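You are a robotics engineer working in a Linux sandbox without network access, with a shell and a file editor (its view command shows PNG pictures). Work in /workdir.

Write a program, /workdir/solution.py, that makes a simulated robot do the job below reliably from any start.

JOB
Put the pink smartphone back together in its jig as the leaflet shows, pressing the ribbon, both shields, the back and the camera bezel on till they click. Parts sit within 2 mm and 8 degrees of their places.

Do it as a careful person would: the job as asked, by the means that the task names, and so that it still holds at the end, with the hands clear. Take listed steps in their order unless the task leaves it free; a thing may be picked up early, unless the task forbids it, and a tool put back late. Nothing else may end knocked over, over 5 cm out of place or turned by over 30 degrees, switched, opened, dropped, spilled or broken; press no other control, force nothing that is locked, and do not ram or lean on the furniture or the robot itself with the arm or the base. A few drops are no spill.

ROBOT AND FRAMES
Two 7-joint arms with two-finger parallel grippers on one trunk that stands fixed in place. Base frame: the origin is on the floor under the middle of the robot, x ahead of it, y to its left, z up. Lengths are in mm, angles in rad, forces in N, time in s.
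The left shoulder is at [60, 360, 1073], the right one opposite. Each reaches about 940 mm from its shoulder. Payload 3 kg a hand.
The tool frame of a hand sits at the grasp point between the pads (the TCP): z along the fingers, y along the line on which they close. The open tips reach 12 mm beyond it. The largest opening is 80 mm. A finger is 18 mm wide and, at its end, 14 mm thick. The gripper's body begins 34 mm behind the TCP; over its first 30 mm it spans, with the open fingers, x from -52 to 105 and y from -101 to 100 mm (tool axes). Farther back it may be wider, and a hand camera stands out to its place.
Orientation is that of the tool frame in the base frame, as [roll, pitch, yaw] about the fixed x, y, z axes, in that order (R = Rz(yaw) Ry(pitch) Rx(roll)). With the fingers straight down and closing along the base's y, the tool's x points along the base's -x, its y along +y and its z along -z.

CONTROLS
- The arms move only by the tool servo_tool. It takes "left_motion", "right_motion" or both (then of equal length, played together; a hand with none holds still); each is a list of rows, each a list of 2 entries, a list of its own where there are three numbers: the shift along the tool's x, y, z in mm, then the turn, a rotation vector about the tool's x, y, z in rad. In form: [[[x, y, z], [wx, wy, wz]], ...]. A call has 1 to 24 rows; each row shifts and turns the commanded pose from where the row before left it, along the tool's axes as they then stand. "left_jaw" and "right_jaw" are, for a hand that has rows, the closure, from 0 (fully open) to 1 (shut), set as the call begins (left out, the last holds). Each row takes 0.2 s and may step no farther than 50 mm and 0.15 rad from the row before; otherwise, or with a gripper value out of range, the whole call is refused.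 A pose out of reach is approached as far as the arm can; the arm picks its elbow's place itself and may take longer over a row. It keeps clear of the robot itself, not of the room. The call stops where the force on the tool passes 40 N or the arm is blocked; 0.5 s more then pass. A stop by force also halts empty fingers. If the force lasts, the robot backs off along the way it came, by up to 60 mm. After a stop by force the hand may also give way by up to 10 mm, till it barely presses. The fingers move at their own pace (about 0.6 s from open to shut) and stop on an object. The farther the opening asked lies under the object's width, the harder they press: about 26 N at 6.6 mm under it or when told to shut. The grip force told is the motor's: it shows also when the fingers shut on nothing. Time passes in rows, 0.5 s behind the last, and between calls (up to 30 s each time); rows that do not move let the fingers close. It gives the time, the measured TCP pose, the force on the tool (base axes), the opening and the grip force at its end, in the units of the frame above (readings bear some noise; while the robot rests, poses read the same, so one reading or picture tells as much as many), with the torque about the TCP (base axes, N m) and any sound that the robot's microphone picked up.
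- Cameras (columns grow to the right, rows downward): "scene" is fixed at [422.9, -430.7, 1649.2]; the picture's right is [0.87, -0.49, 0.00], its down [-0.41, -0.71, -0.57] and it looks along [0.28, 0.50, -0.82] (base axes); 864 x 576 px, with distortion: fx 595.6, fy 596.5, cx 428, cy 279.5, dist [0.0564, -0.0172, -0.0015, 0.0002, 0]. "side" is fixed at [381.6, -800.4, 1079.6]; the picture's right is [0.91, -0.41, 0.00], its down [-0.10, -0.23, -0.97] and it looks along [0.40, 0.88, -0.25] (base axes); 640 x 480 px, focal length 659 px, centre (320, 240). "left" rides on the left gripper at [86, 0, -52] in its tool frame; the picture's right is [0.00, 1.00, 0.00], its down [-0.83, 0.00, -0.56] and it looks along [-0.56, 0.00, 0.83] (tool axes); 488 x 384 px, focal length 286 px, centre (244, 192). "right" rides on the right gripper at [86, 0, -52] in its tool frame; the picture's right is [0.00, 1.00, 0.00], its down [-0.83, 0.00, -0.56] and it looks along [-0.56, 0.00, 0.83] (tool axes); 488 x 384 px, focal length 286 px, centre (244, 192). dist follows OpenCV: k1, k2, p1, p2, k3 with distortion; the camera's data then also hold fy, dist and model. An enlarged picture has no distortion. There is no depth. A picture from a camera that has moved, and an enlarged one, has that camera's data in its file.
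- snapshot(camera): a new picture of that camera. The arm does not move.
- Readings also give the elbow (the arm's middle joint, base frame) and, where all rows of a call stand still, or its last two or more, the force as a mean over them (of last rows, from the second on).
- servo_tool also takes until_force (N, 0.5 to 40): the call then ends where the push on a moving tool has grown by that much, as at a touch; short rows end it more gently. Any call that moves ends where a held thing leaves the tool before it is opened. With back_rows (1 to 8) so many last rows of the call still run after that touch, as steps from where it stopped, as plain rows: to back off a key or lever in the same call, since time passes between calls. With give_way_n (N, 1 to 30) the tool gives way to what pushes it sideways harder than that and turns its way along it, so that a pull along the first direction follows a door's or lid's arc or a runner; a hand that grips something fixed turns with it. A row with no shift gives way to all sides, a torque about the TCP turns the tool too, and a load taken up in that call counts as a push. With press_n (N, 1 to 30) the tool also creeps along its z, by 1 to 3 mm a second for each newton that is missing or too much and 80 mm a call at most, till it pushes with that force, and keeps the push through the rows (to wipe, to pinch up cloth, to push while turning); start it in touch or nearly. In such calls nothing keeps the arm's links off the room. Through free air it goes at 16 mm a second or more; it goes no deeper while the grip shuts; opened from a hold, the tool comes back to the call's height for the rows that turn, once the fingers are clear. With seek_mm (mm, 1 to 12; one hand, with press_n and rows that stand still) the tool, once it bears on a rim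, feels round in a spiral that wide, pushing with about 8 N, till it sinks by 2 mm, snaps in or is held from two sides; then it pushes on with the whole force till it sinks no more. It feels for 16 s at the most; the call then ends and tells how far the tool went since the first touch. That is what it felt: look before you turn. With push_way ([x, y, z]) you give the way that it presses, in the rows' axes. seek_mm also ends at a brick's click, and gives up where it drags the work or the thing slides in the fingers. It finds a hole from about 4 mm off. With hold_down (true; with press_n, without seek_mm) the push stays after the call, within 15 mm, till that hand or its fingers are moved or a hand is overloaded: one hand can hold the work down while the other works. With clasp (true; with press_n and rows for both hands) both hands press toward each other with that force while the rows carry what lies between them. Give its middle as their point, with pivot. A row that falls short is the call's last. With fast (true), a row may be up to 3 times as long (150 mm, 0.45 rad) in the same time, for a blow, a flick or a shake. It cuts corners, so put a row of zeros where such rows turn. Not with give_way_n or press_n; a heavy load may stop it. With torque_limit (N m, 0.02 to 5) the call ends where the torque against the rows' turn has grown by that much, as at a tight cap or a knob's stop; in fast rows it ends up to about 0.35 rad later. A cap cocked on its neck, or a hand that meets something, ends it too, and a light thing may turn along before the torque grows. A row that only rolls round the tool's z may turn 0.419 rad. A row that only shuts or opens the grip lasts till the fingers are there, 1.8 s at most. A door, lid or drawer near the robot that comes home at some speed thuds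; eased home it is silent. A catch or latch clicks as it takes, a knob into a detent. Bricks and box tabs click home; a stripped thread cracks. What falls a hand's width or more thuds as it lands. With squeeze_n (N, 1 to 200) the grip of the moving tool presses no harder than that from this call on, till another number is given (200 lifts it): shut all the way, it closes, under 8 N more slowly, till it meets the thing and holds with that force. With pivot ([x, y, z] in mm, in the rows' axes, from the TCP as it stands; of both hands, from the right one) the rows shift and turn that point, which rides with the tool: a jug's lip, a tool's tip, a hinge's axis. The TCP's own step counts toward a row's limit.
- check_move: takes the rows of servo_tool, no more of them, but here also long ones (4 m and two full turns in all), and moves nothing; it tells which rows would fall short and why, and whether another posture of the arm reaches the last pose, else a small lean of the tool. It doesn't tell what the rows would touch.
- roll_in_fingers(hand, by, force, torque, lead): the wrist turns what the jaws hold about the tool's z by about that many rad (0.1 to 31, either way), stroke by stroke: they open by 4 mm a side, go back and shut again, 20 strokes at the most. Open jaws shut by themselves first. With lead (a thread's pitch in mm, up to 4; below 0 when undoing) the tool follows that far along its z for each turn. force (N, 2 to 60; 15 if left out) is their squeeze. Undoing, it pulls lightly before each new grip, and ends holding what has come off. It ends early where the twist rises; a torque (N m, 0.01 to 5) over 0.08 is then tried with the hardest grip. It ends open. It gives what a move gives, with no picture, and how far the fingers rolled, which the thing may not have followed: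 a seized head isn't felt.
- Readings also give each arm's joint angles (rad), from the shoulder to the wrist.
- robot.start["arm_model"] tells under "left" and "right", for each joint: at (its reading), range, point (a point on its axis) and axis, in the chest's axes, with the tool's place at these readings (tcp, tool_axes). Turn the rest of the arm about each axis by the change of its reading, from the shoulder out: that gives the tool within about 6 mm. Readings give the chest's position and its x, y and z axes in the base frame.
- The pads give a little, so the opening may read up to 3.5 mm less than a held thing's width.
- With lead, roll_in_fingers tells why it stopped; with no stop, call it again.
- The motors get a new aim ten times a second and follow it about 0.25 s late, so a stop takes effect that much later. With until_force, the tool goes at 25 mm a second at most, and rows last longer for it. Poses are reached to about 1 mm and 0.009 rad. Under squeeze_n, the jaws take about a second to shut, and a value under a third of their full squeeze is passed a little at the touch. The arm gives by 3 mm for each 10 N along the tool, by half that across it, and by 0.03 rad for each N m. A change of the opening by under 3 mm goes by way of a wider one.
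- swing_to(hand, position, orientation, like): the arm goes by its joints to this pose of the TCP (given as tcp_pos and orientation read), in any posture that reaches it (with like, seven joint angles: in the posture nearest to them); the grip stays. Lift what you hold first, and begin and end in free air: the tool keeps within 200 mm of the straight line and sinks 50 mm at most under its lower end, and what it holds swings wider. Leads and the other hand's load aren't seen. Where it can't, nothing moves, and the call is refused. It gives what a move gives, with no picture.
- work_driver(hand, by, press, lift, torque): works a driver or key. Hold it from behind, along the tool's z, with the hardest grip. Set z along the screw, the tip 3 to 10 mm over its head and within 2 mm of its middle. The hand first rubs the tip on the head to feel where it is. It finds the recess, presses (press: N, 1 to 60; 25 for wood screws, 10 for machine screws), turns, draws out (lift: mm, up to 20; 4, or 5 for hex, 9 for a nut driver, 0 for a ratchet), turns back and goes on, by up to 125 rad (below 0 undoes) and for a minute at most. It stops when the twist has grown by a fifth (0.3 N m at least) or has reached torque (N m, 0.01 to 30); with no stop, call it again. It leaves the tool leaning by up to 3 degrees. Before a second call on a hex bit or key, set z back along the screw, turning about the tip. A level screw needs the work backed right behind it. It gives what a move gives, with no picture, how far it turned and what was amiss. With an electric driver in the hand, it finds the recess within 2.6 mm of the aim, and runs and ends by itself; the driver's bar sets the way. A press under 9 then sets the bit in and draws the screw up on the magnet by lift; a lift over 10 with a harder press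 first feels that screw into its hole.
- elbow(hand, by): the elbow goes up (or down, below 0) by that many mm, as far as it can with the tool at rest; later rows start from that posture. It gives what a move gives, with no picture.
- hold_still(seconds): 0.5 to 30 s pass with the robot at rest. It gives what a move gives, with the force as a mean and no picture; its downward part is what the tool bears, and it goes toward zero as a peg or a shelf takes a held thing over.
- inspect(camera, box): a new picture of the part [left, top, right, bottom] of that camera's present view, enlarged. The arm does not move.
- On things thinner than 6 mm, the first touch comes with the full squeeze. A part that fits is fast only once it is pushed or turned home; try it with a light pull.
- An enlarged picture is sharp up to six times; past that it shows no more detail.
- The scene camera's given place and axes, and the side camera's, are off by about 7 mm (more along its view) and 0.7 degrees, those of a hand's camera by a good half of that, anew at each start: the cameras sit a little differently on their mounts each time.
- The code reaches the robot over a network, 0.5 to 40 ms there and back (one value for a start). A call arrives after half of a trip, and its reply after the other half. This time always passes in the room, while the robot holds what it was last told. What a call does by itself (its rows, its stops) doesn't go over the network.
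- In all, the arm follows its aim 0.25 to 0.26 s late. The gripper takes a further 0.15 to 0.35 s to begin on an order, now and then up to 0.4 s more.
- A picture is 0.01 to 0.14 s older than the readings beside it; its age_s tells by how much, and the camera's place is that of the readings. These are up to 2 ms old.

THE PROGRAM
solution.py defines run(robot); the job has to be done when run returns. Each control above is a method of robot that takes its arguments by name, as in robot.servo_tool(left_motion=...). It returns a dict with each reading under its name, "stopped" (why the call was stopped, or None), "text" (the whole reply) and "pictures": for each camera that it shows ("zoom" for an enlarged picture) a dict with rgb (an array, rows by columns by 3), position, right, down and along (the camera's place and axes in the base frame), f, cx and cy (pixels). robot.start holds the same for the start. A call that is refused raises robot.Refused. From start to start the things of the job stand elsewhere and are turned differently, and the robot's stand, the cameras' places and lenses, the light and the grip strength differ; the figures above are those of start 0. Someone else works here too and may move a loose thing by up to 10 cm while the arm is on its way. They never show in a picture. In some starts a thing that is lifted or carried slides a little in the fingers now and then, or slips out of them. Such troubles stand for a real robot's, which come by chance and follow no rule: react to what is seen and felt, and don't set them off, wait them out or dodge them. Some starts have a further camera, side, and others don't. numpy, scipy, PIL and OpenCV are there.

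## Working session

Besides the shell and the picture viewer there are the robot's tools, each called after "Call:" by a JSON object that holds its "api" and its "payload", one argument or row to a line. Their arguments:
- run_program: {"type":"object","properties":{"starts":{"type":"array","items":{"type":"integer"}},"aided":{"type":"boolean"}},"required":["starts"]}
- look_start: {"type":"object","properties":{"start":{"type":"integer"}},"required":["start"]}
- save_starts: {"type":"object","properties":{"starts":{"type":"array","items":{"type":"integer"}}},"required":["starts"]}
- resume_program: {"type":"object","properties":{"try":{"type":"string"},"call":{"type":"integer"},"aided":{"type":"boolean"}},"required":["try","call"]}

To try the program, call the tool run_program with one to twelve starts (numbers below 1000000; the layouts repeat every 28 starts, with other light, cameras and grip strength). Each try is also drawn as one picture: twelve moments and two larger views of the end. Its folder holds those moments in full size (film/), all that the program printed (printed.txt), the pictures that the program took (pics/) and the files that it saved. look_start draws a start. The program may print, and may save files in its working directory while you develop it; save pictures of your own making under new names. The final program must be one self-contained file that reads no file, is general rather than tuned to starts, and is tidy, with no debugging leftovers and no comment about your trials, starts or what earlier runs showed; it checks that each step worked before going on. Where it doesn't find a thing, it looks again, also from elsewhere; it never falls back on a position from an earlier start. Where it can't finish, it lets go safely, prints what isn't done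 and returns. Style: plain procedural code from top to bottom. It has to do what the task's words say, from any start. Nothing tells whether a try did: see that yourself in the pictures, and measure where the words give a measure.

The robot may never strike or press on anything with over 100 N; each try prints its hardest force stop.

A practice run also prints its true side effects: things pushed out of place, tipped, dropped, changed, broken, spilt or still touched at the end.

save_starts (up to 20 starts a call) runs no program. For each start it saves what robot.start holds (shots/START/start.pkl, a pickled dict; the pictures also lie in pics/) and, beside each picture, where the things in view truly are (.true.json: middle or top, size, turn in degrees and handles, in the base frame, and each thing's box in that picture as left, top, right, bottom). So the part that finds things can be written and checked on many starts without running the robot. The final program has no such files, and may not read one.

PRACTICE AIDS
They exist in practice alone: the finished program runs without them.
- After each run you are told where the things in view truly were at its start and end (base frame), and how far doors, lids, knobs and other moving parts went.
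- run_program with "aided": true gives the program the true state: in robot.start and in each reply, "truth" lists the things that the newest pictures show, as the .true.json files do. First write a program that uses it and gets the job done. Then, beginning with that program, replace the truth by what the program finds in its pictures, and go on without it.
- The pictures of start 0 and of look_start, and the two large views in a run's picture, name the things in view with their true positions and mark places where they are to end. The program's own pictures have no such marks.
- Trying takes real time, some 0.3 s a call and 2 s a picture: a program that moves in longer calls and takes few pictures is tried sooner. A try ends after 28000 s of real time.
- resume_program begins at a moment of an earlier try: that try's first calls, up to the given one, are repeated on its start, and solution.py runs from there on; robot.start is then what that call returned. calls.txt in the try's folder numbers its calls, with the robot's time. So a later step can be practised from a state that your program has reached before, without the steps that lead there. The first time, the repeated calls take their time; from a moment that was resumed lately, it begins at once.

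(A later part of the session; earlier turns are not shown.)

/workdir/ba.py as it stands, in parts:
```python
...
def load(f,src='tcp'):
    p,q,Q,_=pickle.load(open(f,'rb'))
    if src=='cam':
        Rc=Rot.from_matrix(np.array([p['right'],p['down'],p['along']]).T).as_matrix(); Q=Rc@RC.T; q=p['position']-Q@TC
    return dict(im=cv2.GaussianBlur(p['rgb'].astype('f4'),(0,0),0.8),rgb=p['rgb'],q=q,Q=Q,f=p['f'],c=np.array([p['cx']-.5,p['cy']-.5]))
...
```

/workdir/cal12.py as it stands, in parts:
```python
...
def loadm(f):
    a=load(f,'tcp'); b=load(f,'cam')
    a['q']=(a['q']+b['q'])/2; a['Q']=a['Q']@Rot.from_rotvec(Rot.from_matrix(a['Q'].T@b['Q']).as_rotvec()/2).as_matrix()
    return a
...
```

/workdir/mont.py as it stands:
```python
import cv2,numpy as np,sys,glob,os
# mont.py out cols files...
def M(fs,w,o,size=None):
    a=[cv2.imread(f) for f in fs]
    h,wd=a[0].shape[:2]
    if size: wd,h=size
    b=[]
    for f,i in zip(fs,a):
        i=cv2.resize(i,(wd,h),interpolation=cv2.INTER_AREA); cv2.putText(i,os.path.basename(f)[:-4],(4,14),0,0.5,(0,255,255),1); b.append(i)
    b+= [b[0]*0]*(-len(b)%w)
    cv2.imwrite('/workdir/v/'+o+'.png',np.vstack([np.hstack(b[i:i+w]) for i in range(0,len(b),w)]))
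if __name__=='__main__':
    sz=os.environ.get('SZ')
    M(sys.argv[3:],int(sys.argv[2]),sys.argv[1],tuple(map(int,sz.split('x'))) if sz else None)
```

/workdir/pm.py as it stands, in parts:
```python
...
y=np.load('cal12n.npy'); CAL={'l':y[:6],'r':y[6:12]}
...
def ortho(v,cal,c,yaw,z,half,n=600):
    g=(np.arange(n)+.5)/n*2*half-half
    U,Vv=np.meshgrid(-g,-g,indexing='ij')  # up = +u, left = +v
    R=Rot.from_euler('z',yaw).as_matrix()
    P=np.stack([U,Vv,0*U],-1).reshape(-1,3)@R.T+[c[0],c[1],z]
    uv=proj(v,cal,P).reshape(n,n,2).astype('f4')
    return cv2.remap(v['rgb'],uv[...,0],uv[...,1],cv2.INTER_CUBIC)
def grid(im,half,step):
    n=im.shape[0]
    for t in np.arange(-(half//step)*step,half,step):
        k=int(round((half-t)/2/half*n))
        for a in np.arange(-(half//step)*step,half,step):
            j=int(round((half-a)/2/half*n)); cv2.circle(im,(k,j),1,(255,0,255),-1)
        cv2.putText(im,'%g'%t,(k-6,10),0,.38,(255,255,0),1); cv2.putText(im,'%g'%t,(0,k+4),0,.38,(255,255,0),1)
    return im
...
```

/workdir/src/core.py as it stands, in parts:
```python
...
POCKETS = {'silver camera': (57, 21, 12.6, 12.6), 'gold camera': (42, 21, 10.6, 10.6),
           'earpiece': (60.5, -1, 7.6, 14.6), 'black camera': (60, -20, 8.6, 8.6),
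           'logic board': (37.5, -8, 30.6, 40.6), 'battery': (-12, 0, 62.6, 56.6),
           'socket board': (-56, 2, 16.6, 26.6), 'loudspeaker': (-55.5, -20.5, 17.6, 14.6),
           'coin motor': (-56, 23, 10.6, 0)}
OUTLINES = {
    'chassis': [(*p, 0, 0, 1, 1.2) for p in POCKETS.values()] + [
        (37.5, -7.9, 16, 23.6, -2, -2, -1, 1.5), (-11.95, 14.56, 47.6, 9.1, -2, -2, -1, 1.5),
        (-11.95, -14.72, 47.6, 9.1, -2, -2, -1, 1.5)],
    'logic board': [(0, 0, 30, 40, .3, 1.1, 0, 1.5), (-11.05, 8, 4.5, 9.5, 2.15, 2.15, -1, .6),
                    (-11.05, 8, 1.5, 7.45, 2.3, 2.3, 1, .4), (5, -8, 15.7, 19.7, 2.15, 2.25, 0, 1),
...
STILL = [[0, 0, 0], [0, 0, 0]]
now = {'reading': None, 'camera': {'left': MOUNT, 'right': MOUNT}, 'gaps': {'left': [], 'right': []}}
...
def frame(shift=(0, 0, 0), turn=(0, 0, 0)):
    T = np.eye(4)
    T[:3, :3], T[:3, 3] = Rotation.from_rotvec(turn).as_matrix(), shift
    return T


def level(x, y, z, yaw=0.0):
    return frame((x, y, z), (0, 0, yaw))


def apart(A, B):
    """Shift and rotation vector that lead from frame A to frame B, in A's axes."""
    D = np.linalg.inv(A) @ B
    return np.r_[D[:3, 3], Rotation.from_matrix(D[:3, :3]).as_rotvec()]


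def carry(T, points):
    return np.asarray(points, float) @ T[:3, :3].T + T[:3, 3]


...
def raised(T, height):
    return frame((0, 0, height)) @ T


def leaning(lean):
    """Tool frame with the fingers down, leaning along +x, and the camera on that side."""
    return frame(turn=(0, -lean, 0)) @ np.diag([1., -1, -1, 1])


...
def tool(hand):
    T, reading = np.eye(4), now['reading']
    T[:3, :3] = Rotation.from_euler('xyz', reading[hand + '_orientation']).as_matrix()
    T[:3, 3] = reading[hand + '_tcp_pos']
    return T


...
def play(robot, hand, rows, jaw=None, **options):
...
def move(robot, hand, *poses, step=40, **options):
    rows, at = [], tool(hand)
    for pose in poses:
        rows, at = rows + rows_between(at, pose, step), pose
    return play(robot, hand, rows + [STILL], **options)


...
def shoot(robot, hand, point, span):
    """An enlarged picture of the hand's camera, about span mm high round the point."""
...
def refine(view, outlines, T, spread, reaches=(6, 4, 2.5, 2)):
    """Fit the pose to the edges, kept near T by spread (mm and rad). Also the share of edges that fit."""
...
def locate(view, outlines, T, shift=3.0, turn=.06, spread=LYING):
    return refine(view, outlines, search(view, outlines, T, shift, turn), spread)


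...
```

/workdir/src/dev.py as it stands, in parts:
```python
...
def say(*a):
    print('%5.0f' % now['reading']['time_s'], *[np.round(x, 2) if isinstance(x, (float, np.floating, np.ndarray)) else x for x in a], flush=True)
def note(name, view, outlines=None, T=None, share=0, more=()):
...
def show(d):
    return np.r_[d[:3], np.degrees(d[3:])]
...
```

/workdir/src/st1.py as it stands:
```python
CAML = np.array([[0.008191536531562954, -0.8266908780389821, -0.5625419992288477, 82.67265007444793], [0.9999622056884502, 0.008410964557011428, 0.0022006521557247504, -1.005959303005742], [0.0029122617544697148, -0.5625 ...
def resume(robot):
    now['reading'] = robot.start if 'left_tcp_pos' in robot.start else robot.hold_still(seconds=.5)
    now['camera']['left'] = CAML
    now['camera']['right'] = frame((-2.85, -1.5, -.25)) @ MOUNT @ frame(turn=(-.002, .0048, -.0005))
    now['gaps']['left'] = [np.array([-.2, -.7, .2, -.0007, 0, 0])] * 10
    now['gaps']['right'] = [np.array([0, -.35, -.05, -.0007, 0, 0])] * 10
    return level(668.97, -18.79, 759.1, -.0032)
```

```bash
cd /workdir/src; cat >> st1.py <<'EOF'
AT = {'logic board': (755.9, 283), 'socket board': (755.5, 219), 'loudspeaker': (755, 165), 'silver camera': (694, 289), 'gold camera': (693.6, 231), 'black camera': (693.3, 173), 'earpiece': (638, 289.5), 'coin motor': (637.7, 231.5), 'bezel': (637, 173.6),
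      'battery': (810.7, -158.3), 'ribbon': (795.4, -234), 'upper shield': (716.8, -156.4), 'lower shield': (673.6, -219.5), 'back': (760, -317.3)}
def grip_pose(T, lean, depth, along=0):
    # lowest finger corner at height depth over the part's underside
    return T @ level(along + (9 * np.cos(lean) - 12 * np.sin(lean)) * min(1, lean / .25) * .7, 0, depth + 12 * np.cos(lean) + 9 * np.sin(lean)) @ leaning(lean)
def size(name):
    o = OUTLINES[name][0]; return o[2], o[3] or o[2]
def pick(robot, h, name, lean, depth, squeeze=5):
    L, W = size(name); O = OUTLINES[name]
    T = level(*AT[name], 753.1, -.005 if h == 'left' else -.02)
    G = grip_pose(T, lean, depth)
    move(robot, h, raised(tool(h), 25), raised(G, 40), raised(G, 12), jaw=min(80, W + 12), squeeze_n=squeeze)
    v = shoot(robot, h, T[:3, 3], max(L, W * .8) + 10); T, sh = locate(v, O, T); note('see' + name, v, O, T, sh)
    if name == 'coin motor': T = level(*T[:3, 3])
    G = grip_pose(T, lean, depth)
    move(robot, h, G, step=3); e0 = show(apart(G, tool(h)))
    r = play(robot, h, [STILL] * 8, jaw=0, squeeze_n=squeeze)
    v = shoot(robot, h, T[:3, 3], max(L, W * .8) + 10); T2, sh = locate(v, O, T, 1.5); note('shut' + name, v, O, T2, sh)
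    if name == 'coin motor': T2 = level(*T2[:3, 3])
    H = np.linalg.inv(v['tool']) @ T2
    say('pick', name, e0, 'w', r[h + '_grip_width'], r[h + '_grasp_force'], 'moved', show(apart(T, T2)), sh)
    move(robot, h, raised(tool(h), 20), step=5)
    return H
HELD = (.3, .3, .08, .003, .02, .01)
def place(robot, h, name, H, C, goal, drop, off=(0, 0)):
    L, W = size(name); O = OUTLINES[name]
    G = C @ goal @ np.linalg.inv(H)
    move(robot, h, raised(G, 30), raised(G, 10))
    v = shoot(robot, h, carry(C, (goal[0, 3] * .6, 0, 0)), 70); C, sh = locate(v, OUTLINES['chassis'], C, 2); note('ch' + name, v, OUTLINES['chassis'], C, sh)
    for k in range(2):
        G = C @ frame((*off, 0)) @ goal @ np.linalg.inv(H)
        move(robot, h, raised(G, drop), step=2)
        v = shoot(robot, h, (tool(h) @ H)[:3, 3], max(L, W * .8) + 25)
        T, s1 = locate(v, O, v['tool'] @ H, 1, .02, HELD); C, s2 = refine(v, OUTLINES['chassis'], C, (.5, .5, .08, .001, .001, .003), (3, 2, 2))
        note('hover' + name, v, O, T, s1, [(OUTLINES['chassis'], C)])
        say(' hover', show(apart(C @ goal, T)), 'slip', show(apart(v['tool'] @ H, T)), s1, s2, now['reading'][h + '_wrist_force'])
        if np.abs(apart(C @ goal, T)[:2] - off).max() < .45: break
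    r = play(robot, h, [STILL] * 4, jaw=W + 4)
    move(robot, h, raised(tool(h), 20), step=5)
    v = shoot(robot, h, (C @ goal)[:3, 3], max(L, W * .8) + 25)
    C, s2 = refine(v, OUTLINES['chassis'], C, (.5, .5, .08, .001, .001, .003), (4, 3, 2, 2))
    T, s1 = locate(v, O, C @ goal, 4, .1, (2, 2, .05, .1, .1, .1)); note('after' + name, v, O, T, s1, [(OUTLINES['chassis'], C)])
    say(' AFTER', name, show(apart(C @ goal, T)), s1, s2, r.get('sound'))
    return C
EOF
cat > e3.py <<'EOF'
def run(robot):
    C = resume(robot); h = 'left'
    for name, depth, drop in (('logic board', -.3, 3.9), ('gold camera', 2.5, 2.6), ('silver camera', 2.5, 2.6), ('earpiece', 1, 2.8), ('black camera', 1.2, 2.8), ('socket board', -.3, 3.9), ('loudspeaker', 2, 2.6), ('coin motor', 1, 2.8)):
        H = pick(robot, h, name, .15, depth)
        C = place(robot, h, name, H, C, level(*POCKETS[name][:2], -2), drop)
    print(now['reading']['text'])
EOF
cat core.py dev.py st1.py e3.py > ../solution.py
```

```text
(no output)
```

Call:
{"api": "resume_program", "payload": {
  "try": "015_start1",
  "call": 28,
  "aided": true
}}

```text
start 1: the program ran to its end; ended at 198 s after 118 calls; force stops 0; side effects: pr jig was pushed out of place; picture: runs/017_start1/film.png
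truly, at the start (base frame, mm): blue logic board middle [756.0, 283.0, 754.0], turned -90.0 degrees; green socket board middle [755.0, 219.0, 754.0], turned -90.0 degrees; loudspeaker module middle [755.0, 165.0, 755.0], turned -90.0 degrees; large silver camera middle [694.0, 289.0, 756.0], turned -90.0 degrees; gold wide camera middle [694.0, 231.0, 756.0], turned -90.0 degrees; small black camera middle [693.0, 173.0, 755.0], turned -90.0 degrees; red earpiece middle [638.0, 290.0, 755.0], turned -90.0 degrees; coin motor middle [638.0, 231.0, 755.0], turned -90.0 degrees; silver flat battery middle [811.0, -158.0, 755.0], turned -91.0 degrees; orange ribbon strip middle [795.0, -234.0, 753.0], turned -91.0 degrees; steel upper shield middle [717.0, -156.0, 755.0], turned -91.0 degrees; black lower shield middle [674.0, -219.0, 755.0], turned -91.0 degrees; pink back shell middle [760.0, -317.0, 756.0], turned -91.0 degrees; camera bezel middle [637.0, 174.0, 754.0], turned -90.0 degrees; white sorting board middle [694.0, 231.0, 746.0], turned -90.0 degrees; teal sorting board middle [751.0, -235.0, 748.0], turned -91.0 degrees
truly, at the end (base frame, mm): blue logic board middle [707.0, -27.0, 758.0], turned -91.0 degrees; green socket board middle [613.0, -15.0, 759.0], turned -90.0 degrees; loudspeaker module middle [613.0, -40.0, 759.0], turned -90.0 degrees; large silver camera middle [726.0, 2.0, 760.0], turned -90.0 degrees; gold wide camera middle [711.0, 2.0, 760.0], turned -93.0 degrees; red earpiece middle [730.0, -20.0, 759.0], turned -90.0 degrees; silver flat battery middle [811.0, -158.0, 755.0], turned -91.0 degrees; orange ribbon strip middle [795.0, -234.0, 753.0], turned -91.0 degrees; steel upper shield middle [717.0, -156.0, 755.0],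 turned -91.0 degrees; black lower shield middle [674.0, -219.0, 755.0], turned -91.0 degrees; pink back shell middle [760.0, -317.0, 756.0], turned -91.0 degrees; pink phone chassis middle [669.0, -19.0, 757.0], turned -90.0 degrees; aluminium phone jig middle [669.0, -19.0, 749.0], turned -90.0 degrees; white sorting board middle [694.0, 228.0, 746.0], turned -90.0 degrees; teal sorting board middle [751.0, -235.0, 748.0], turned -91.0 degrees
 0.33  0.93  0.07  0.    0.17] w 7.6 4.5 moved [-0.24 -0.26 -0.01  0.   -0.    0.18] 0.68
  138  hover [ 1.93 -0.26  3.32 -0.11 -0.28 -0.17] slip [ 0.15  0.    0.01  0.   -0.32 -0.05] 0.57 0.2 [-0.7, -1.0, 0.0]
  139  hover [ 1.16  0.04  3.16 -0.11 -0.35 -0.18] slip [ 0.13  0.    0.01  0.   -0.37 -0.05] 0.6 0.07 [0.9, -0.6, 2.4]
  143  AFTER black camera [-1.22  0.46  0.    3.06  2.02 -1.13] 0.55 0.47 None
  152 pick socket board [ 0.49 -0.07 -1.71 -0.08  0.   -0.1 ] w 25.4 6.0 moved [ 0.01  0.15 -0.01  0.   -0.   -0.02] 0.83
  158  hover [ 0.26  0.8   4.41  0.01  0.02 -0.1 ] slip [ 0.04 -0.    0.    0.01 -0.   -0.07] 0.92 0.49 [0.9, 0.6, 0.8]
  159  hover [ 0.31  0.87  4.41  0.01 -0.02 -0.04] slip [ 0.04 -0.01  0.    0.01 -0.05 -0.01] 0.89 0.49 [0.0, 1.5, 0.1]
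  162  AFTER socket board [-0.8   1.06  0.    3.57  1.44  0.9 ] 0.79 0.91 None
  170 pick loudspeaker [-1.66  0.19  1.49 -0.03 -0.   -0.02] w 13.5 13.1 moved [-0.07 -0.41  0.03  0.    0.02 -0.11] 0.7
  176  hover [ 0.57 -0.06  2.74  0.05  0.5   0.4 ] slip [0.01 0.02 0.01 0.01 0.46 0.14] 0.59 0.58 [0.2, -0.4, 1.6]
  177  hover [0.59 0.01 2.75 0.06 0.51 0.4 ] slip [0.01 0.02 0.01 0.01 0.46 0.14] 0.59 0.6 [0.6, -0.8, 1.6]
  181  AFTER loudspeaker [-0.57 -0.38 -0.    0.08 -1.78 -0.22] 0.67 0.88 None
  189 pick coin motor [ 1.45 -0.74 -0.47  0.3  -0.17  0.17] w 0.0 0.1 moved [ 2.11  0.36 -0.    0.    0.    0.  ] 0.06
  194  hover [ 1.26 -0.03  2.58  0.09  0.03  0.33] slip [ 0.32  1.08  0.01  0.   -0.24  0.  ] 0.08 0.34 [0.3, 0.3, -0.8]
  195  hover [ 1.41 -0.01  2.75 -0.08 -0.4  -0.19] slip [ 1.42 -0.89  0.   -0.   -0.14 -0.  ] 0.14 0.39 [0.9, 0.4, 0.8]
  198  AFTER coin motor [-0.6   0.    0.    0.03 -4.92 -0.03] 0.33 0.79 None
time_s: 198.4
left_tcp_pos: [614.7, 3.9, 796.4]
left_orientation: [-3.138, -0.15, -0.009]
left_wrist_force: [-0.6, 0.3, 0.2]
left_wrist_torque: [-0.01, 0.0, -0.02]
left_grip_width: 14.0
left_grasp_force: 0.1
left_joint angles: [-0.145, 0.932, 0.803, 1.782, -1.086, 0.78, -1.915]
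left_elbow: [351.3, 342.5, 1216.9]
right_tcp_pos: [500.4, -299.1, 1000.4]
right_orientation: [3.14, -0.005, -0.003]
right_wrist_force: [-0.3, 0.1, 0.0]
right_wrist_torque: [0.0, -0.04, 0.03]
right_grip_width: 80.0
right_grasp_force: 0.0
right_joint angles: [0.503, -0.23, -0.363, 2.508, -0.112, 0.848, -2.916]
right_elbow: [80.0, -384.0, 1397.2]
left joints allow a turn about the tool's z of: [1.745, -5.236]
chest position: [-0.0, -0.2, 1073.0]
chest axes: [[1.0, 0.0, 0.0], [0.0, 1.0, 0.0], [0.0, 0.0, 1.0]]
```

```bash
cd /workdir/runs/017_start1; head -32 printed.txt; ls *.jpg | tr '\n' ' '; SZ=366x288 python3 /workdir/mont.py a 4 $(ls n*.jpg | grep -E 'shut|after|hover' | head -20)
```

```text
   57 pick logic board [ 0.85  0.02  0.13  0.06  0.24 -0.18] w 39.8 5.1 moved [-0.03 -0.07  0.03  0.    0.02 -0.01] 0.93
   63  hover [-2.05  0.71  3.4  -0.08  0.56  0.51] slip [ 0.06 -0.01  0.02 -0.01  0.33  0.  ] 0.93 0.58 [0.7, 0.9, 3.0]
   64  hover [-0.33  0.43  3.39 -0.1   0.59 -0.01] slip [ 0.06 -0.01  0.02 -0.01  0.34 -0.  ] 0.94 0.31 [-0.1, -0.4, 0.9]
   68  AFTER logic board [-0.04 -0.37  0.   -0.08  0.09  0.08] 0.86 0.82 None
   77 pick gold camera [-2.24  0.27 -0.43 -0.24  0.06  0.21] w 8.9 17.7 moved [ 0.23 -0.61 -0.01  0.   -0.    4.31] 0.8
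   83  hover [ 0.54  0.95  1.92  0.09 -0.71 -0.96] slip [ 0.08 -0.01 -0.02  0.   -0.7  -1.1 ] 0.7 0.51 [-0.1, 0.1, 1.7]
   84  hover [ 0.11  0.01  1.76  0.07 -0.74 -1.49] slip [ 0.08 -0.01 -0.02  0.   -0.74 -1.1 ] 0.7 0.51 [0.0, 0.0, 0.3]
   88  AFTER gold camera [ 0.05 -0.03  0.   -0.01 -1.03 -6.54] 0.78 0.7 None
   95 pick silver camera [ 0.34  1.66  1.07  0.16  0.11 -0.45] w 11.8 6.4 moved [-1.01 -1.65 -0.    0.    0.   -0.71] 0.68
  101  hover [ 0.97  0.29  2.61  0.12 -0.18  0.13] slip [ 0.05 -0.01 -0.01  0.03 -0.15 -0.03] 0.75 0.22 [-0.6, -0.6, 0.2]
  102  hover [ 0.75 -0.31  2.75 -0.24 -0.19  0.88] slip [ 0.06 -0.   -0.01  0.03 -0.18  1.04] 0.73 0.14 [-0.6, -0.1, 1.0]
  106  AFTER silver camera [ 0.22 -0.23  0.   -0.28 -2.84  2.53] 0.53 0.68 None
  114 pick earpiece [ 0.2   1.46 -0.58  0.17 -0.06  0.27] w 13.6 5.4 moved [-0.35 -1.68  0.    0.    0.    0.03] 0.78
  120  hover [0.07 0.04 5.17 0.06 0.57 1.1 ] slip [ 0.11 -0.    0.02 -0.03  0.66  0.96] 0.83 0.13 [-0.7, 0.5, 4.9]
  124  AFTER earpiece [ 0.02  0.09  0.   -0.98  2.16  1.1 ] 0.72 0.67 None
  133 pick black camera [-0.57  0.33  0.93  0.07  0.    0.17] w 7.6 4.5 moved [-0.24 -0.26 -0.01  0.   -0.    0.18] 0.68
  138  hover [ 1.93 -0.26  3.32 -0.11 -0.28 -0.17] slip [ 0.15  0.    0.01  0.   -0.32 -0.05] 0.57 0.2 [-0.7, -1.0, 0.0]
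  139  hover [ 1.16  0.04  3.16 -0.11 -0.35 -0.18] slip [ 0.13  0.    0.01  0.   -0.37 -0.05] 0.6 0.07 [0.9, -0.6, 2.4]
  143  AFTER black camera [-1.22  0.46  0.    3.06  2.02 -1.13] 0.55 0.47 None
  152 pick socket board [ 0.49 -0.07 -1.71 -0.08  0.   -0.1 ] w 25.4 6.0 moved [ 0.01  0.15 -0.01  0.   -0.   -0.02] 0.83
  158  hover [ 0.26  0.8   4.41  0.01  0.02 -0.1 ] slip [ 0.04 -0.    0.    0.01 -0.   -0.07] 0.92 0.49 [0.9, 0.6, 0.8]
  159  hover [ 0.31  0.87  4.41  0.01 -0.02 -0.04] slip [ 0.04 -0.01  0.    0.01 -0.05 -0.01] 0.89 0.49 [0.0, 1.5, 0.1]
  162  AFTER socket board [-0.8   1.06  0.    3.57  1.44  0.9 ] 0.79 0.91 None
  170 pick loudspeaker [-1.66  0.19  1.49 -0.03 -0.   -0.02] w 13.5 13.1 moved [-0.07 -0.41  0.03  0.    0.02 -0.11] 0.7
  176  hover [ 0.57 -0.06  2.74  0.05  0.5   0.4 ] slip [0.01 0.02 0.01 0.01 0.46 0.14] 0.59 0.58 [0.2, -0.4, 1.6]
  177  hover [0.59 0.01 2.75 0.06 0.51 0.4 ] slip [0.01 0.02 0.01 0.01 0.46 0.14] 0.59 0.6 [0.6, -0.8, 1.6]
  181  AFTER loudspeaker [-0.57 -0.38 -0.    0.08 -1.78 -0.22] 0.67 0.88 None
  189 pick coin motor [ 1.45 -0.74 -0.47  0.3  -0.17  0.17] w 0.0 0.1 moved [ 2.11  0.36 -0.    0.    0.    0.  ] 0.06
  194  hover [ 1.26 -0.03  2.58  0.09  0.03  0.33] slip [ 0.32  1.08  0.01  0.   -0.24  0.  ] 0.08 0.34 [0.3, 0.3, -0.8]
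  195  hover [ 1.41 -0.01  2.75 -0.08 -0.4  -0.19] slip [ 1.42 -0.89  0.   -0.   -0.14 -0.  ] 0.14 0.39 [0.9, 0.4, 0.8]
  198  AFTER coin motor [-0.6   0.    0.    0.03 -4.92 -0.03] 0.33 0.79 None
time_s: 198.4
n000_seelogicboard.jpg n001_shutlogicboard.jpg n002_chlogicboard.jpg n003_hoverlogicboard.jpg n004_hoverlogicboard.jpg n005_afterlogicboard.jpg n006_seegoldcamera.jpg n007_shutgoldcamera.jpg n008_chgoldcamera.jpg n009_hovergoldcamera.jpg n010_hovergoldcamera.jpg n011_aftergoldcamera.jpg n012_seesilvercamera.jpg n013_shutsilvercamera.jpg n014_chsilvercamera.jpg n015_hoversilvercamera.jpg n016_hoversilvercamera.jpg n017_aftersilvercamera.jpg n018_seeearpiece.jpg n019_shutearpiece.jpg n020_chearpiece.jpg n021_hoverearpiece.jpg n022_afterearpiece.jpg n023_seeblackcamera.jpg n024_shutblackcamera.jpg n025_chblackcamera.jpg n026_hoverblackcamera.jpg n027_hoverblackcamera.jpg n028_afterblackcamera.jpg n029_seesocketboard.jpg n030_shutsocketboard.jpg n031_chsocketboard.jpg n032_hoversocketboard.jpg n033_hoversocketboard.jpg n034_aftersocketboard.jpg n035_seeloudspeaker.jpg n036_shutloudspeaker.jpg n037_chloudspeaker.jpg n038_hoverloudspeaker.jpg n039_hoverloudspeaker.jpg n040_afterloudspeaker.jpg n041_seecoinmotor.jpg n042_shutcoinmotor.jpg n043_chcoinmotor.jpg n044_hovercoinmotor.jpg n045_hovercoinmotor.jpg n046_aftercoinmotor.jpg 
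```

View /workdir/v/a.png

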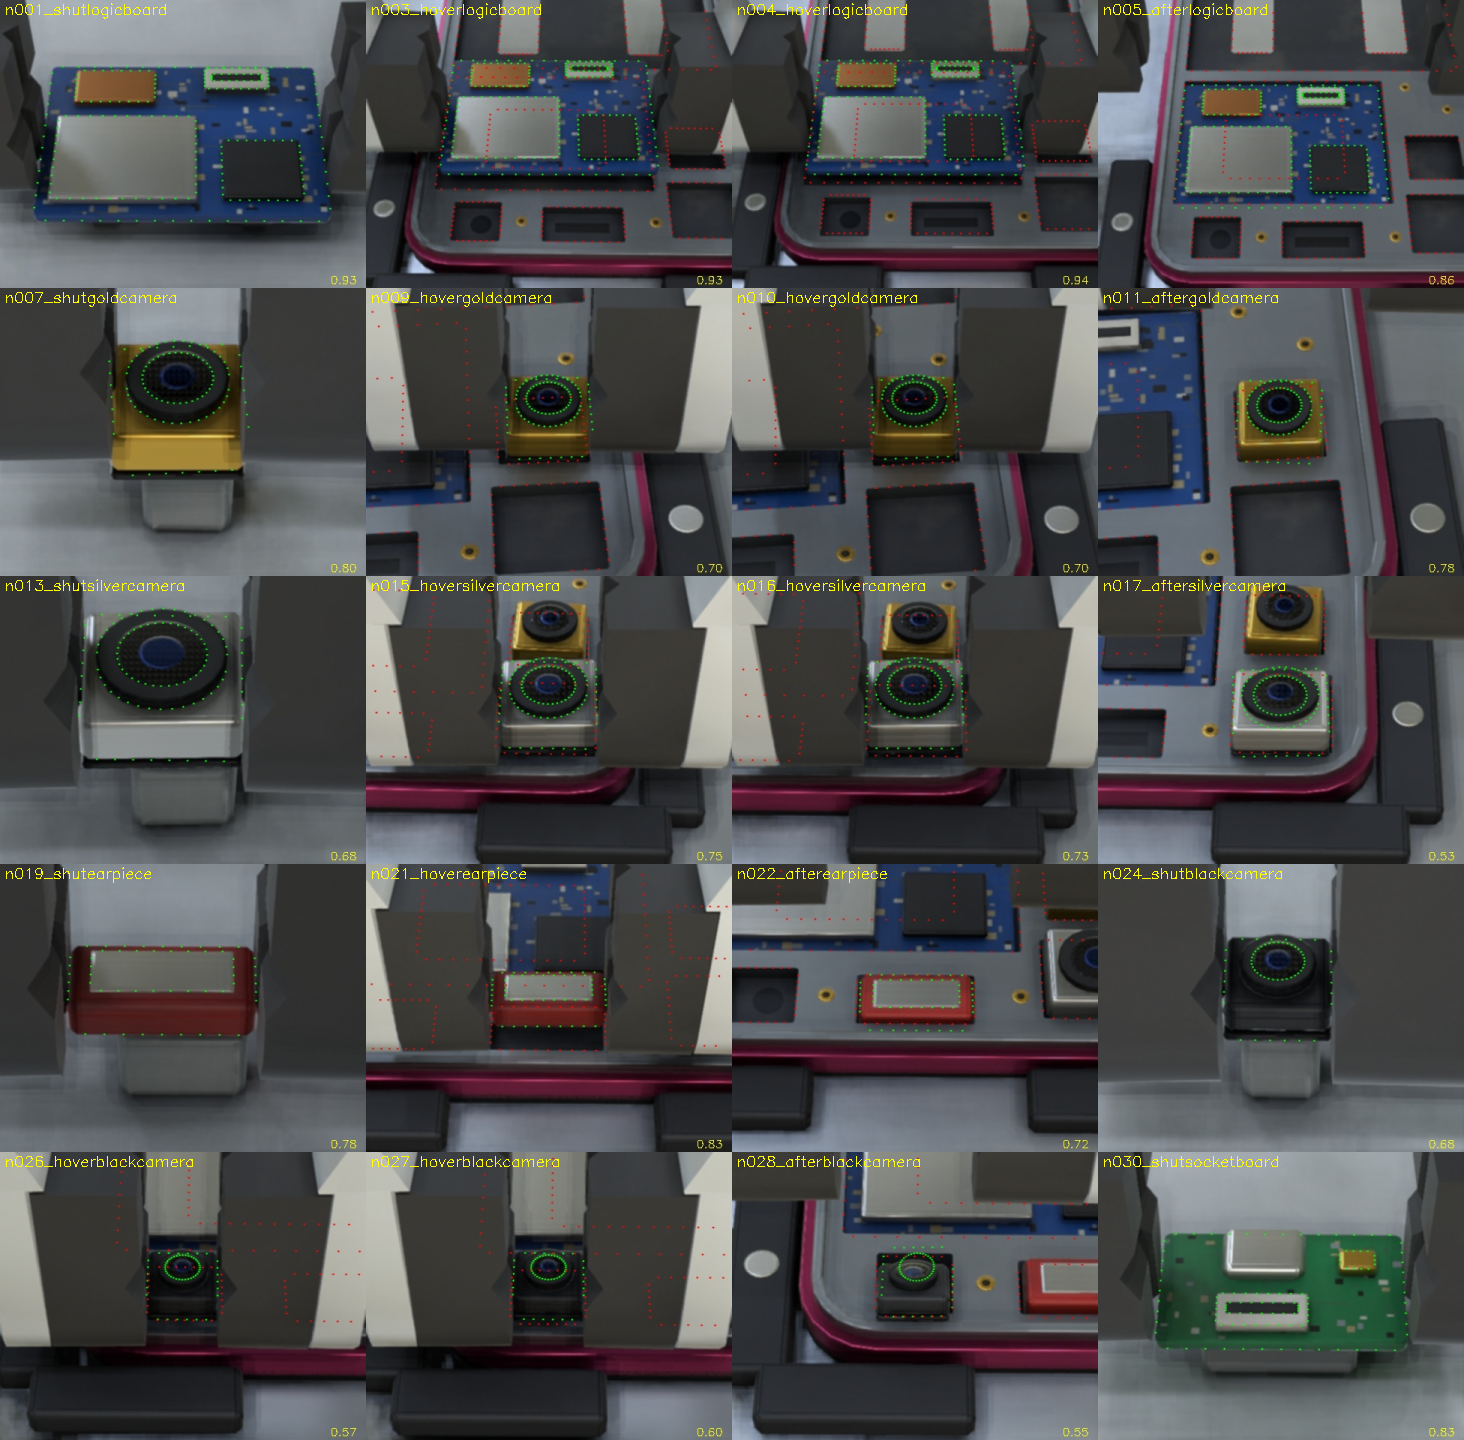

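```bash
cd /workdir/src; cat > e4.py <<'EOF'
def run(robot):
    C = resume(robot); h = 'left'
    G = C @ level(-20, 0, 45) @ leaning(.3)
    log = []
    def meas(tag, cmd):
        v = shoot(robot, h, carry(C, (15, 0, 0)), 80)
        T, sh = locate(v, OUTLINES['chassis'], C, 3, .02, (5, 5, 5, .02, .02, .05))
        true = C @ np.linalg.inv(T) @ v['tool']
        e = true[:3, 3] - G[:3, 3]; rot = np.degrees(Rotation.from_matrix(true[:3, :3] @ G[:3, :3].T).as_rotvec())
        print(tag, np.round(cmd, 2), 'true', e, rot, 'read', tool(h)[:3, 3] - G[:3, 3])
    def rel(ds):
        R = tool(h)[:3, :3]
        play(robot, h, [[(R.T @ d).tolist(), [0, 0, 0]] for d in np.array(ds, float)] + [STILL])
    for cyc in range(5):
        move(robot, h, frame((0, 200, 40)) @ G, raised(G, 20), G); meas('far ', np.zeros(3))
        for k in range(5):
            d = G[:3, 3] - tool(h)[:3, 3]; rel([d]); meas('corr', d)
        rel([[0, 0, -1]] * 6); meas('dn1 ', [0, 0, -6])
        rel([[0, 0, 3]] * 2); meas('up3 ', [0, 0, 6])
        rel([[0, 0, -2]] * 3); meas('dn2 ', [0, 0, -6])
        rel([[0, 0, .5]] * 12); meas('up.5', [0, 0, 6])
        for a in (3, 6, 12):
            rel([[0, 0, a], [0, 0, -a]]); meas('wig%d' % a, [0, 0, 0])
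EOF
cat core.py dev.py st1.py e4.py > ../solution.py; python3 -c "
import pickle,numpy as np
for k in (0,1,8):
    s=pickle.load(open(f'/workdir/shots/{k}/start.pkl','rb')); r=s['pictures']['scene']['right']; print(k,np.degrees(np.arctan2(r[1],r[0])))"
```

```text
0 -29.64396475810616
1 -18.59620205357699
8 -25.911661623192604
```

Call:
{"api": "resume_program", "payload": {
  "try": "015_start1",
  "call": 28,
  "aided": true
}}

```text
start 1: the program ran to its end; ended at 152 s after 130 calls; force stops 0; side effects: pr jig was pushed out of place; picture: runs/018_start1/film.png
truly, at the start (base frame, mm): blue logic board middle [756.0, 283.0, 754.0], turned -90.0 degrees; green socket board middle [755.0, 219.0, 754.0], turned -90.0 degrees; loudspeaker module middle [755.0, 165.0, 755.0], turned -90.0 degrees; large silver camera middle [694.0, 289.0, 756.0], turned -90.0 degrees; gold wide camera middle [694.0, 231.0, 756.0], turned -90.0 degrees; small black camera middle [693.0, 173.0, 755.0], turned -90.0 degrees; red earpiece middle [638.0, 290.0, 755.0], turned -90.0 degrees; coin motor middle [638.0, 231.0, 755.0], turned -90.0 degrees; silver flat battery middle [811.0, -158.0, 755.0], turned -91.0 degrees; orange ribbon strip middle [795.0, -234.0, 753.0], turned -91.0 degrees; steel upper shield middle [717.0, -156.0, 755.0], turned -91.0 degrees; black lower shield middle [674.0, -219.0, 755.0], turned -91.0 degrees; pink back shell middle [760.0, -317.0, 756.0], turned -91.0 degrees; camera bezel middle [637.0, 174.0, 754.0], turned -90.0 degrees; white sorting board middle [694.0, 231.0, 746.0], turned -90.0 degrees; teal sorting board middle [751.0, -235.0, 748.0], turned -91.0 degrees
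truly, at the end (base frame, mm): blue logic board middle [756.0, 283.0, 754.0], turned -90.0 degrees; green socket board middle [755.0, 219.0, 754.0], turned -90.0 degrees; silver flat battery middle [811.0, -158.0, 755.0], turned -91.0 degrees; orange ribbon strip middle [795.0, -234.0, 753.0], turned -91.0 degrees; steel upper shield middle [717.0, -156.0, 755.0], turned -91.0 degrees; black lower shield middle [674.0, -219.0, 755.0], turned -91.0 degrees; pink back shell middle [760.0, -317.0, 756.0], turned -91.0 degrees; pink phone chassis middle [669.0, -19.0, 757.0], turned -90.0 degrees; aluminium phone jig middle [669.0, -19.0, 749.0], turned -90.0 degrees; teal sorting board middle [751.0, -235.0, 748.0], turned -91.0 degrees; white sorting board middle [694.0, 231.0, 746.0], turned -90.0 degrees; smartphone leaflet middle [1073.0, 84.0, 873.0], turned -79.0 degrees
 0.04  0.   -0.05] read [0.23 0.33 0.6 ]
wig6 [0 0 0] true [ 0.27  1.05 -0.03] [ 0.01  0.06 -0.05] read [ 0.23  0.83 -0.1 ]
wig12 [0 0 0] true [-0.7   0.87  1.01] [ 0.05  0.06 -0.05] read [-0.57  0.83  1.1 ]
far  [0. 0. 0.] true [ 1.14 -0.3  -0.44] [ 0.12  0.05 -0.09] read [ 1.23 -0.47 -0.4 ]
corr [-1.23  0.47  0.4 ] true [ 0.32  0.29 -0.36] [ 0.12  0.   -0.06] read [0.53 0.33 0.1 ]
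corr [-0.53 -0.33 -0.1 ] true [-0.63  0.66 -0.35] [ 0.04  0.04 -0.06] read [-0.77  0.53 -0.2 ]
corr [ 0.77 -0.53  0.2 ] true [-0.03 -0.61 -0.5 ] [ 0.04  0.07 -0.05] read [-0.17 -0.77 -0.3 ]
corr [0.17 0.77 0.3 ] true [-0.77  0.65 -0.34] [-0.01  0.02 -0.08] read [-0.47  0.53 -0.3 ]
corr [ 0.47 -0.53  0.3 ] true [ 0.29  0.43 -0.37] [ 0.03  0.09 -0.05] read [ 0.23  0.13 -0.5 ]
dn1  [ 0  0 -6] true [ 0.55  0.23 -5.75] [-0.03  0.06 -0.06] read [ 0.63  0.23 -5.6 ]
up3  [0 0 6] true [ 0.22 -0.03  0.86] [ 0.05  0.05 -0.03] read [ 0.23 -0.17  1.1 ]
dn2  [ 0  0 -6] true [ 0.13  0.23 -6.67] [ 0.11  0.08 -0.06] read [ 0.43  0.03 -6.5 ]
up.5 [0 0 6] true [-1.15  0.46  0.6 ] [ 0.07  0.05 -0.06] read [-1.17  0.23  0.5 ]
wig3 [0 0 0] true [-1.25  0.35  0.19] [ 0.05  0.01 -0.07] read [-1.27  0.13  0.1 ]
wig6 [0 0 0] true [-1.34  0.09  0.53] [ 0.06  0.   -0.06] read [-1.37 -0.17  0.5 ]
wig12 [0 0 0] true [-1.51  0.85  1.02] [ 0.02  0.1  -0.04] read [-1.57  0.63  0.9 ]
far  [0. 0. 0.] true [ 0.75 -1.45 -1.23] [ 0.09 -0.11  0.05] read [ 0.63 -1.77 -1.  ]
corr [-0.63  1.77  1.  ] true [-0.54  0.67 -0.04] [ 0.05 -0.17  0.05] read [-0.47  0.43  0.4 ]
corr [ 0.47 -0.43 -0.4 ] true [-0.49  0.59 -0.21] [ 0.11 -0.11  0.06] read [-0.47  0.43  0.2 ]
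corr [ 0.47 -0.43 -0.2 ] true [ 0.42  0.28 -0.28] [ 0.11 -0.16  0.06] read [ 0.53  0.13 -0.2 ]
corr [-0.53 -0.13  0.2 ] true [ 0.46  0.31 -0.19] [ 0.11 -0.18  0.07] read [ 0.53  0.13 -0.1 ]
corr [-0.53 -0.13  0.1 ] true [-0.45  0.65 -0.12] [ 0.08 -0.17  0.06] read [-0.37  0.53  0.  ]
dn1  [ 0  0 -6] true [ 0.16  0.72 -6.  ] [ 0.11 -0.13  0.05] read [ 0.23  0.43 -5.9 ]
up3  [0 0 6] true [ 0.07  0.77 -0.47] [ 0.1  -0.09  0.06] read [ 0.13  0.63 -0.5 ]
dn2  [ 0  0 -6] true [-0.15  0.71 -6.35] [ 0.1  -0.15  0.03] read [-0.17  0.63 -6.3 ]
up.5 [0 0 6] true [-0.37  0.16 -0.45] [ 0.09 -0.15  0.06] read [-0.37  0.03 -0.4 ]
wig3 [0 0 0] true [-0.49  0.14 -0.89] [ 0.06 -0.16  0.05] read [-0.47 -0.07 -0.8 ]
wig6 [0 0 0] true [-1.64  0.19 -0.22] [ 0.11 -0.17  0.05] read [-1.57  0.13 -0.2 ]
wig12 [0 0 0] true [-0.78 -0.18 -0.58] [ 0.12 -0.13  0.06] read [-0.77 -0.37 -0.5 ]
```

```bash
cd /workdir; cat runs/018_start1/printed.txt | head -45
```

```text
far  [0. 0. 0.] true [ 0.69 -0.45  0.06] [0.1  0.13 0.1 ] read [ 0.73 -0.37  0.2 ]
corr [-0.73  0.37 -0.2 ] true [-0.19  0.3  -0.89] [0.04 0.11 0.12] read [-0.17  0.13 -0.9 ]
corr [ 0.17 -0.13  0.9 ] true [0.14 1.19 0.21] [0.01 0.13 0.13] read [0.13 1.03 0.3 ]
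corr [-0.13 -1.03 -0.3 ] true [-0.18  0.29  0.09] [0.02 0.1  0.13] read [-0.07  0.13  0.2 ]
corr [ 0.07 -0.13 -0.2 ] true [-0.19  0.31 -0.96] [-0.04  0.11  0.12] read [-0.07  0.03 -0.8 ]
corr [ 0.07 -0.03  0.8 ] true [-0.17  0.28  0.21] [0.02 0.11 0.12] read [-0.17  0.13  0.4 ]
dn1  [ 0  0 -6] true [-0.21 -0.42 -5.65] [0.04 0.12 0.12] read [-0.17 -0.47 -5.8 ]
up3  [0 0 6] true [-0.32 -0.42 -0.64] [0.04 0.15 0.13] read [-0.27 -0.47 -0.6 ]
dn2  [ 0  0 -6] true [-0.06 -0.21 -6.03] [0.03 0.11 0.12] read [ 0.03 -0.37 -5.9 ]
up.5 [0 0 6] true [-0.04 -0.14 -0.43] [-0.    0.1   0.12] read [ 0.03 -0.47 -0.2 ]
wig3 [0 0 0] true [-0.36 -0.29 -0.23] [-0.01  0.08  0.12] read [-0.27 -0.67  0.  ]
wig6 [0 0 0] true [-0.56 -0.75  0.33] [0.06 0.11 0.13] read [-0.37 -0.87  0.3 ]
wig12 [0 0 0] true [-0.37 -1.48 -0.39] [-0.01  0.09  0.13] read [-0.37 -1.57 -0.3 ]
far  [0. 0. 0.] true [-0.14  1.9   1.92] [ 0.03 -0.09 -0.04] read [0.13 1.83 2.2 ]
corr [-0.13 -1.83 -2.2 ] true [-0.6   0.29 -0.84] [-0.09 -0.07 -0.02] read [-0.47  0.13 -0.9 ]
corr [ 0.47 -0.13  0.9 ] true [-0.68  0.14 -0.75] [-0.   -0.14 -0.02] read [-0.47  0.03 -0.7 ]
corr [ 0.47 -0.03  0.7 ] true [ 0.27 -0.09 -0.83] [-0.11 -0.08 -0.02] read [ 0.13 -0.37 -0.8 ]
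corr [-0.13  0.37  0.8 ] true [0.59 0.84 0.28] [-0.04 -0.13 -0.02] read [0.63 0.73 0.4 ]
corr [-0.63 -0.73 -0.4 ] true [-0.42 -0.25  0.  ] [-0.04 -0.09 -0.03] read [-0.47 -0.47  0.3 ]
dn1  [ 0  0 -6] true [ 0.36 -1.34 -6.16] [-0.1  -0.07 -0.03] read [ 0.43 -1.47 -6.1 ]
up3  [0 0 6] true [-0.41 -0.9  -0.  ] [-0.05 -0.13 -0.02] read [-0.17 -1.17 -0.2 ]
dn2  [ 0  0 -6] true [ 0.28 -1.16 -6.21] [-0.06 -0.08 -0.03] read [ 0.33 -1.47 -6.  ]
up.5 [0 0 6] true [-0.6  -0.81  0.16] [-0.   -0.14 -0.03] read [-0.37 -0.87  0.2 ]
wig3 [0 0 0] true [-0.88 -1.83 -0.61] [ 0.05 -0.12 -0.02] read [-0.67 -2.07 -0.4 ]
wig6 [0 0 0] true [-0.87 -1.48 -1.28] [-0.06 -0.11 -0.03] read [-0.87 -1.77 -1.1 ]
wig12 [0 0 0] true [-0.97 -0.8   0.01] [-0.1  -0.06 -0.04] read [-0.87 -0.97  0.1 ]
far  [0. 0. 0.] true [-0.15  0.03 -0.88] [ 0.03  0.06 -0.06] read [-0.07 -0.17 -0.9 ]
corr [0.07 0.17 0.9 ] true [-0.3   0.25  0.42] [ 0.08 -0.   -0.05] read [ 0.03 -0.07  0.7 ]
corr [-0.03  0.07 -0.7 ] true [-0.26  0.28  0.38] [ 0.04  0.03 -0.06] read [ 0.03 -0.07  0.6 ]
corr [-0.03  0.07 -0.6 ] true [-0.24  0.29 -0.64] [-0.    0.07 -0.06] read [-0.17  0.03 -0.6 ]
corr [ 0.17 -0.03  0.6 ] true [-0.19  0.32 -0.56] [-0.01  0.09 -0.05] read [-0.17  0.03 -0.5 ]
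corr [ 0.17 -0.03  0.5 ] true [ 0.01  1.17 -0.61] [ 0.08 -0.01 -0.05] read [ 0.13  1.03 -0.5 ]
dn1  [ 0  0 -6] true [ 0.42  1.15 -6.54] [-0.01  0.01 -0.05] read [ 0.63  0.93 -6.6 ]
up3  [0 0 6] true [ 0.24  0.87 -0.15] [ 0.02  0.04 -0.05] read [ 0.33  0.83 -0.1 ]
dn2  [ 0  0 -6] true [-0.46  1.44 -6.22] [ 0.03  0.03 -0.07] read [-0.27  1.43 -6.2 ]
up.5 [0 0 6] true [0.09 1.06 0.36] [ 0.04 -0.   -0.05] read [0.13 0.83 0.3 ]
wig3 [0 0 0] true [0.2  0.59 0.65] [ 0.04  0.   -0.05] read [0.23 0.33 0.6 ]
wig6 [0 0 0] true [ 0.27  1.05 -0.03] [ 0.01  0.06 -0.05] read [ 0.23  0.83 -0.1 ]
wig12 [0 0 0] true [-0.7   0.87  1.01] [ 0.05  0.06 -0.05] read [-0.57  0.83  1.1 ]
far  [0. 0. 0.] true [ 1.14 -0.3  -0.44] [ 0.12  0.05 -0.09] read [ 1.23 -0.47 -0.4 ]
corr [-1.23  0.47  0.4 ] true [ 0.32  0.29 -0.36] [ 0.12  0.   -0.06] read [0.53 0.33 0.1 ]
corr [-0.53 -0.33 -0.1 ] true [-0.63  0.66 -0.35] [ 0.04  0.04 -0.06] read [-0.77  0.53 -0.2 ]
corr [ 0.77 -0.53  0.2 ] true [-0.03 -0.61 -0.5 ] [ 0.04  0.07 -0.05] read [-0.17 -0.77 -0.3 ]
corr [0.17 0.77 0.3 ] true [-0.77  0.65 -0.34] [-0.01  0.02 -0.08] read [-0.47  0.53 -0.3 ]
corr [ 0.47 -0.53  0.3 ] true [ 0.29  0.43 -0.37] [ 0.03  0.09 -0.05] read [ 0.23  0.13 -0.5 ]
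```

```bash
cd /workdir; cat > t3.py <<'EOF'
from pm import *
o=[]
for f,h,c in (('cl00','l',(-57,-21)),('cl00','l',(-57,21)),('cl01','l',(57,-21)),('cl01','l',(57,21)),('cl13','l',(57,21)),('cl03','l',(50,21))):
    v=loadm(f'runs/012_start1/{f}.pkl')
    o.append(grid(ortho(v,CAL[h],(y[12]+c[0],y[13]+c[1]),0,y[14],16,500),16,2)[...,::-1])
cv2.imwrite('v/a.png',np.vstack([np.hstack(o[:3]),np.hstack(o[3:])]))
EOF
python3 t3.py
```

```text
(no output)
```

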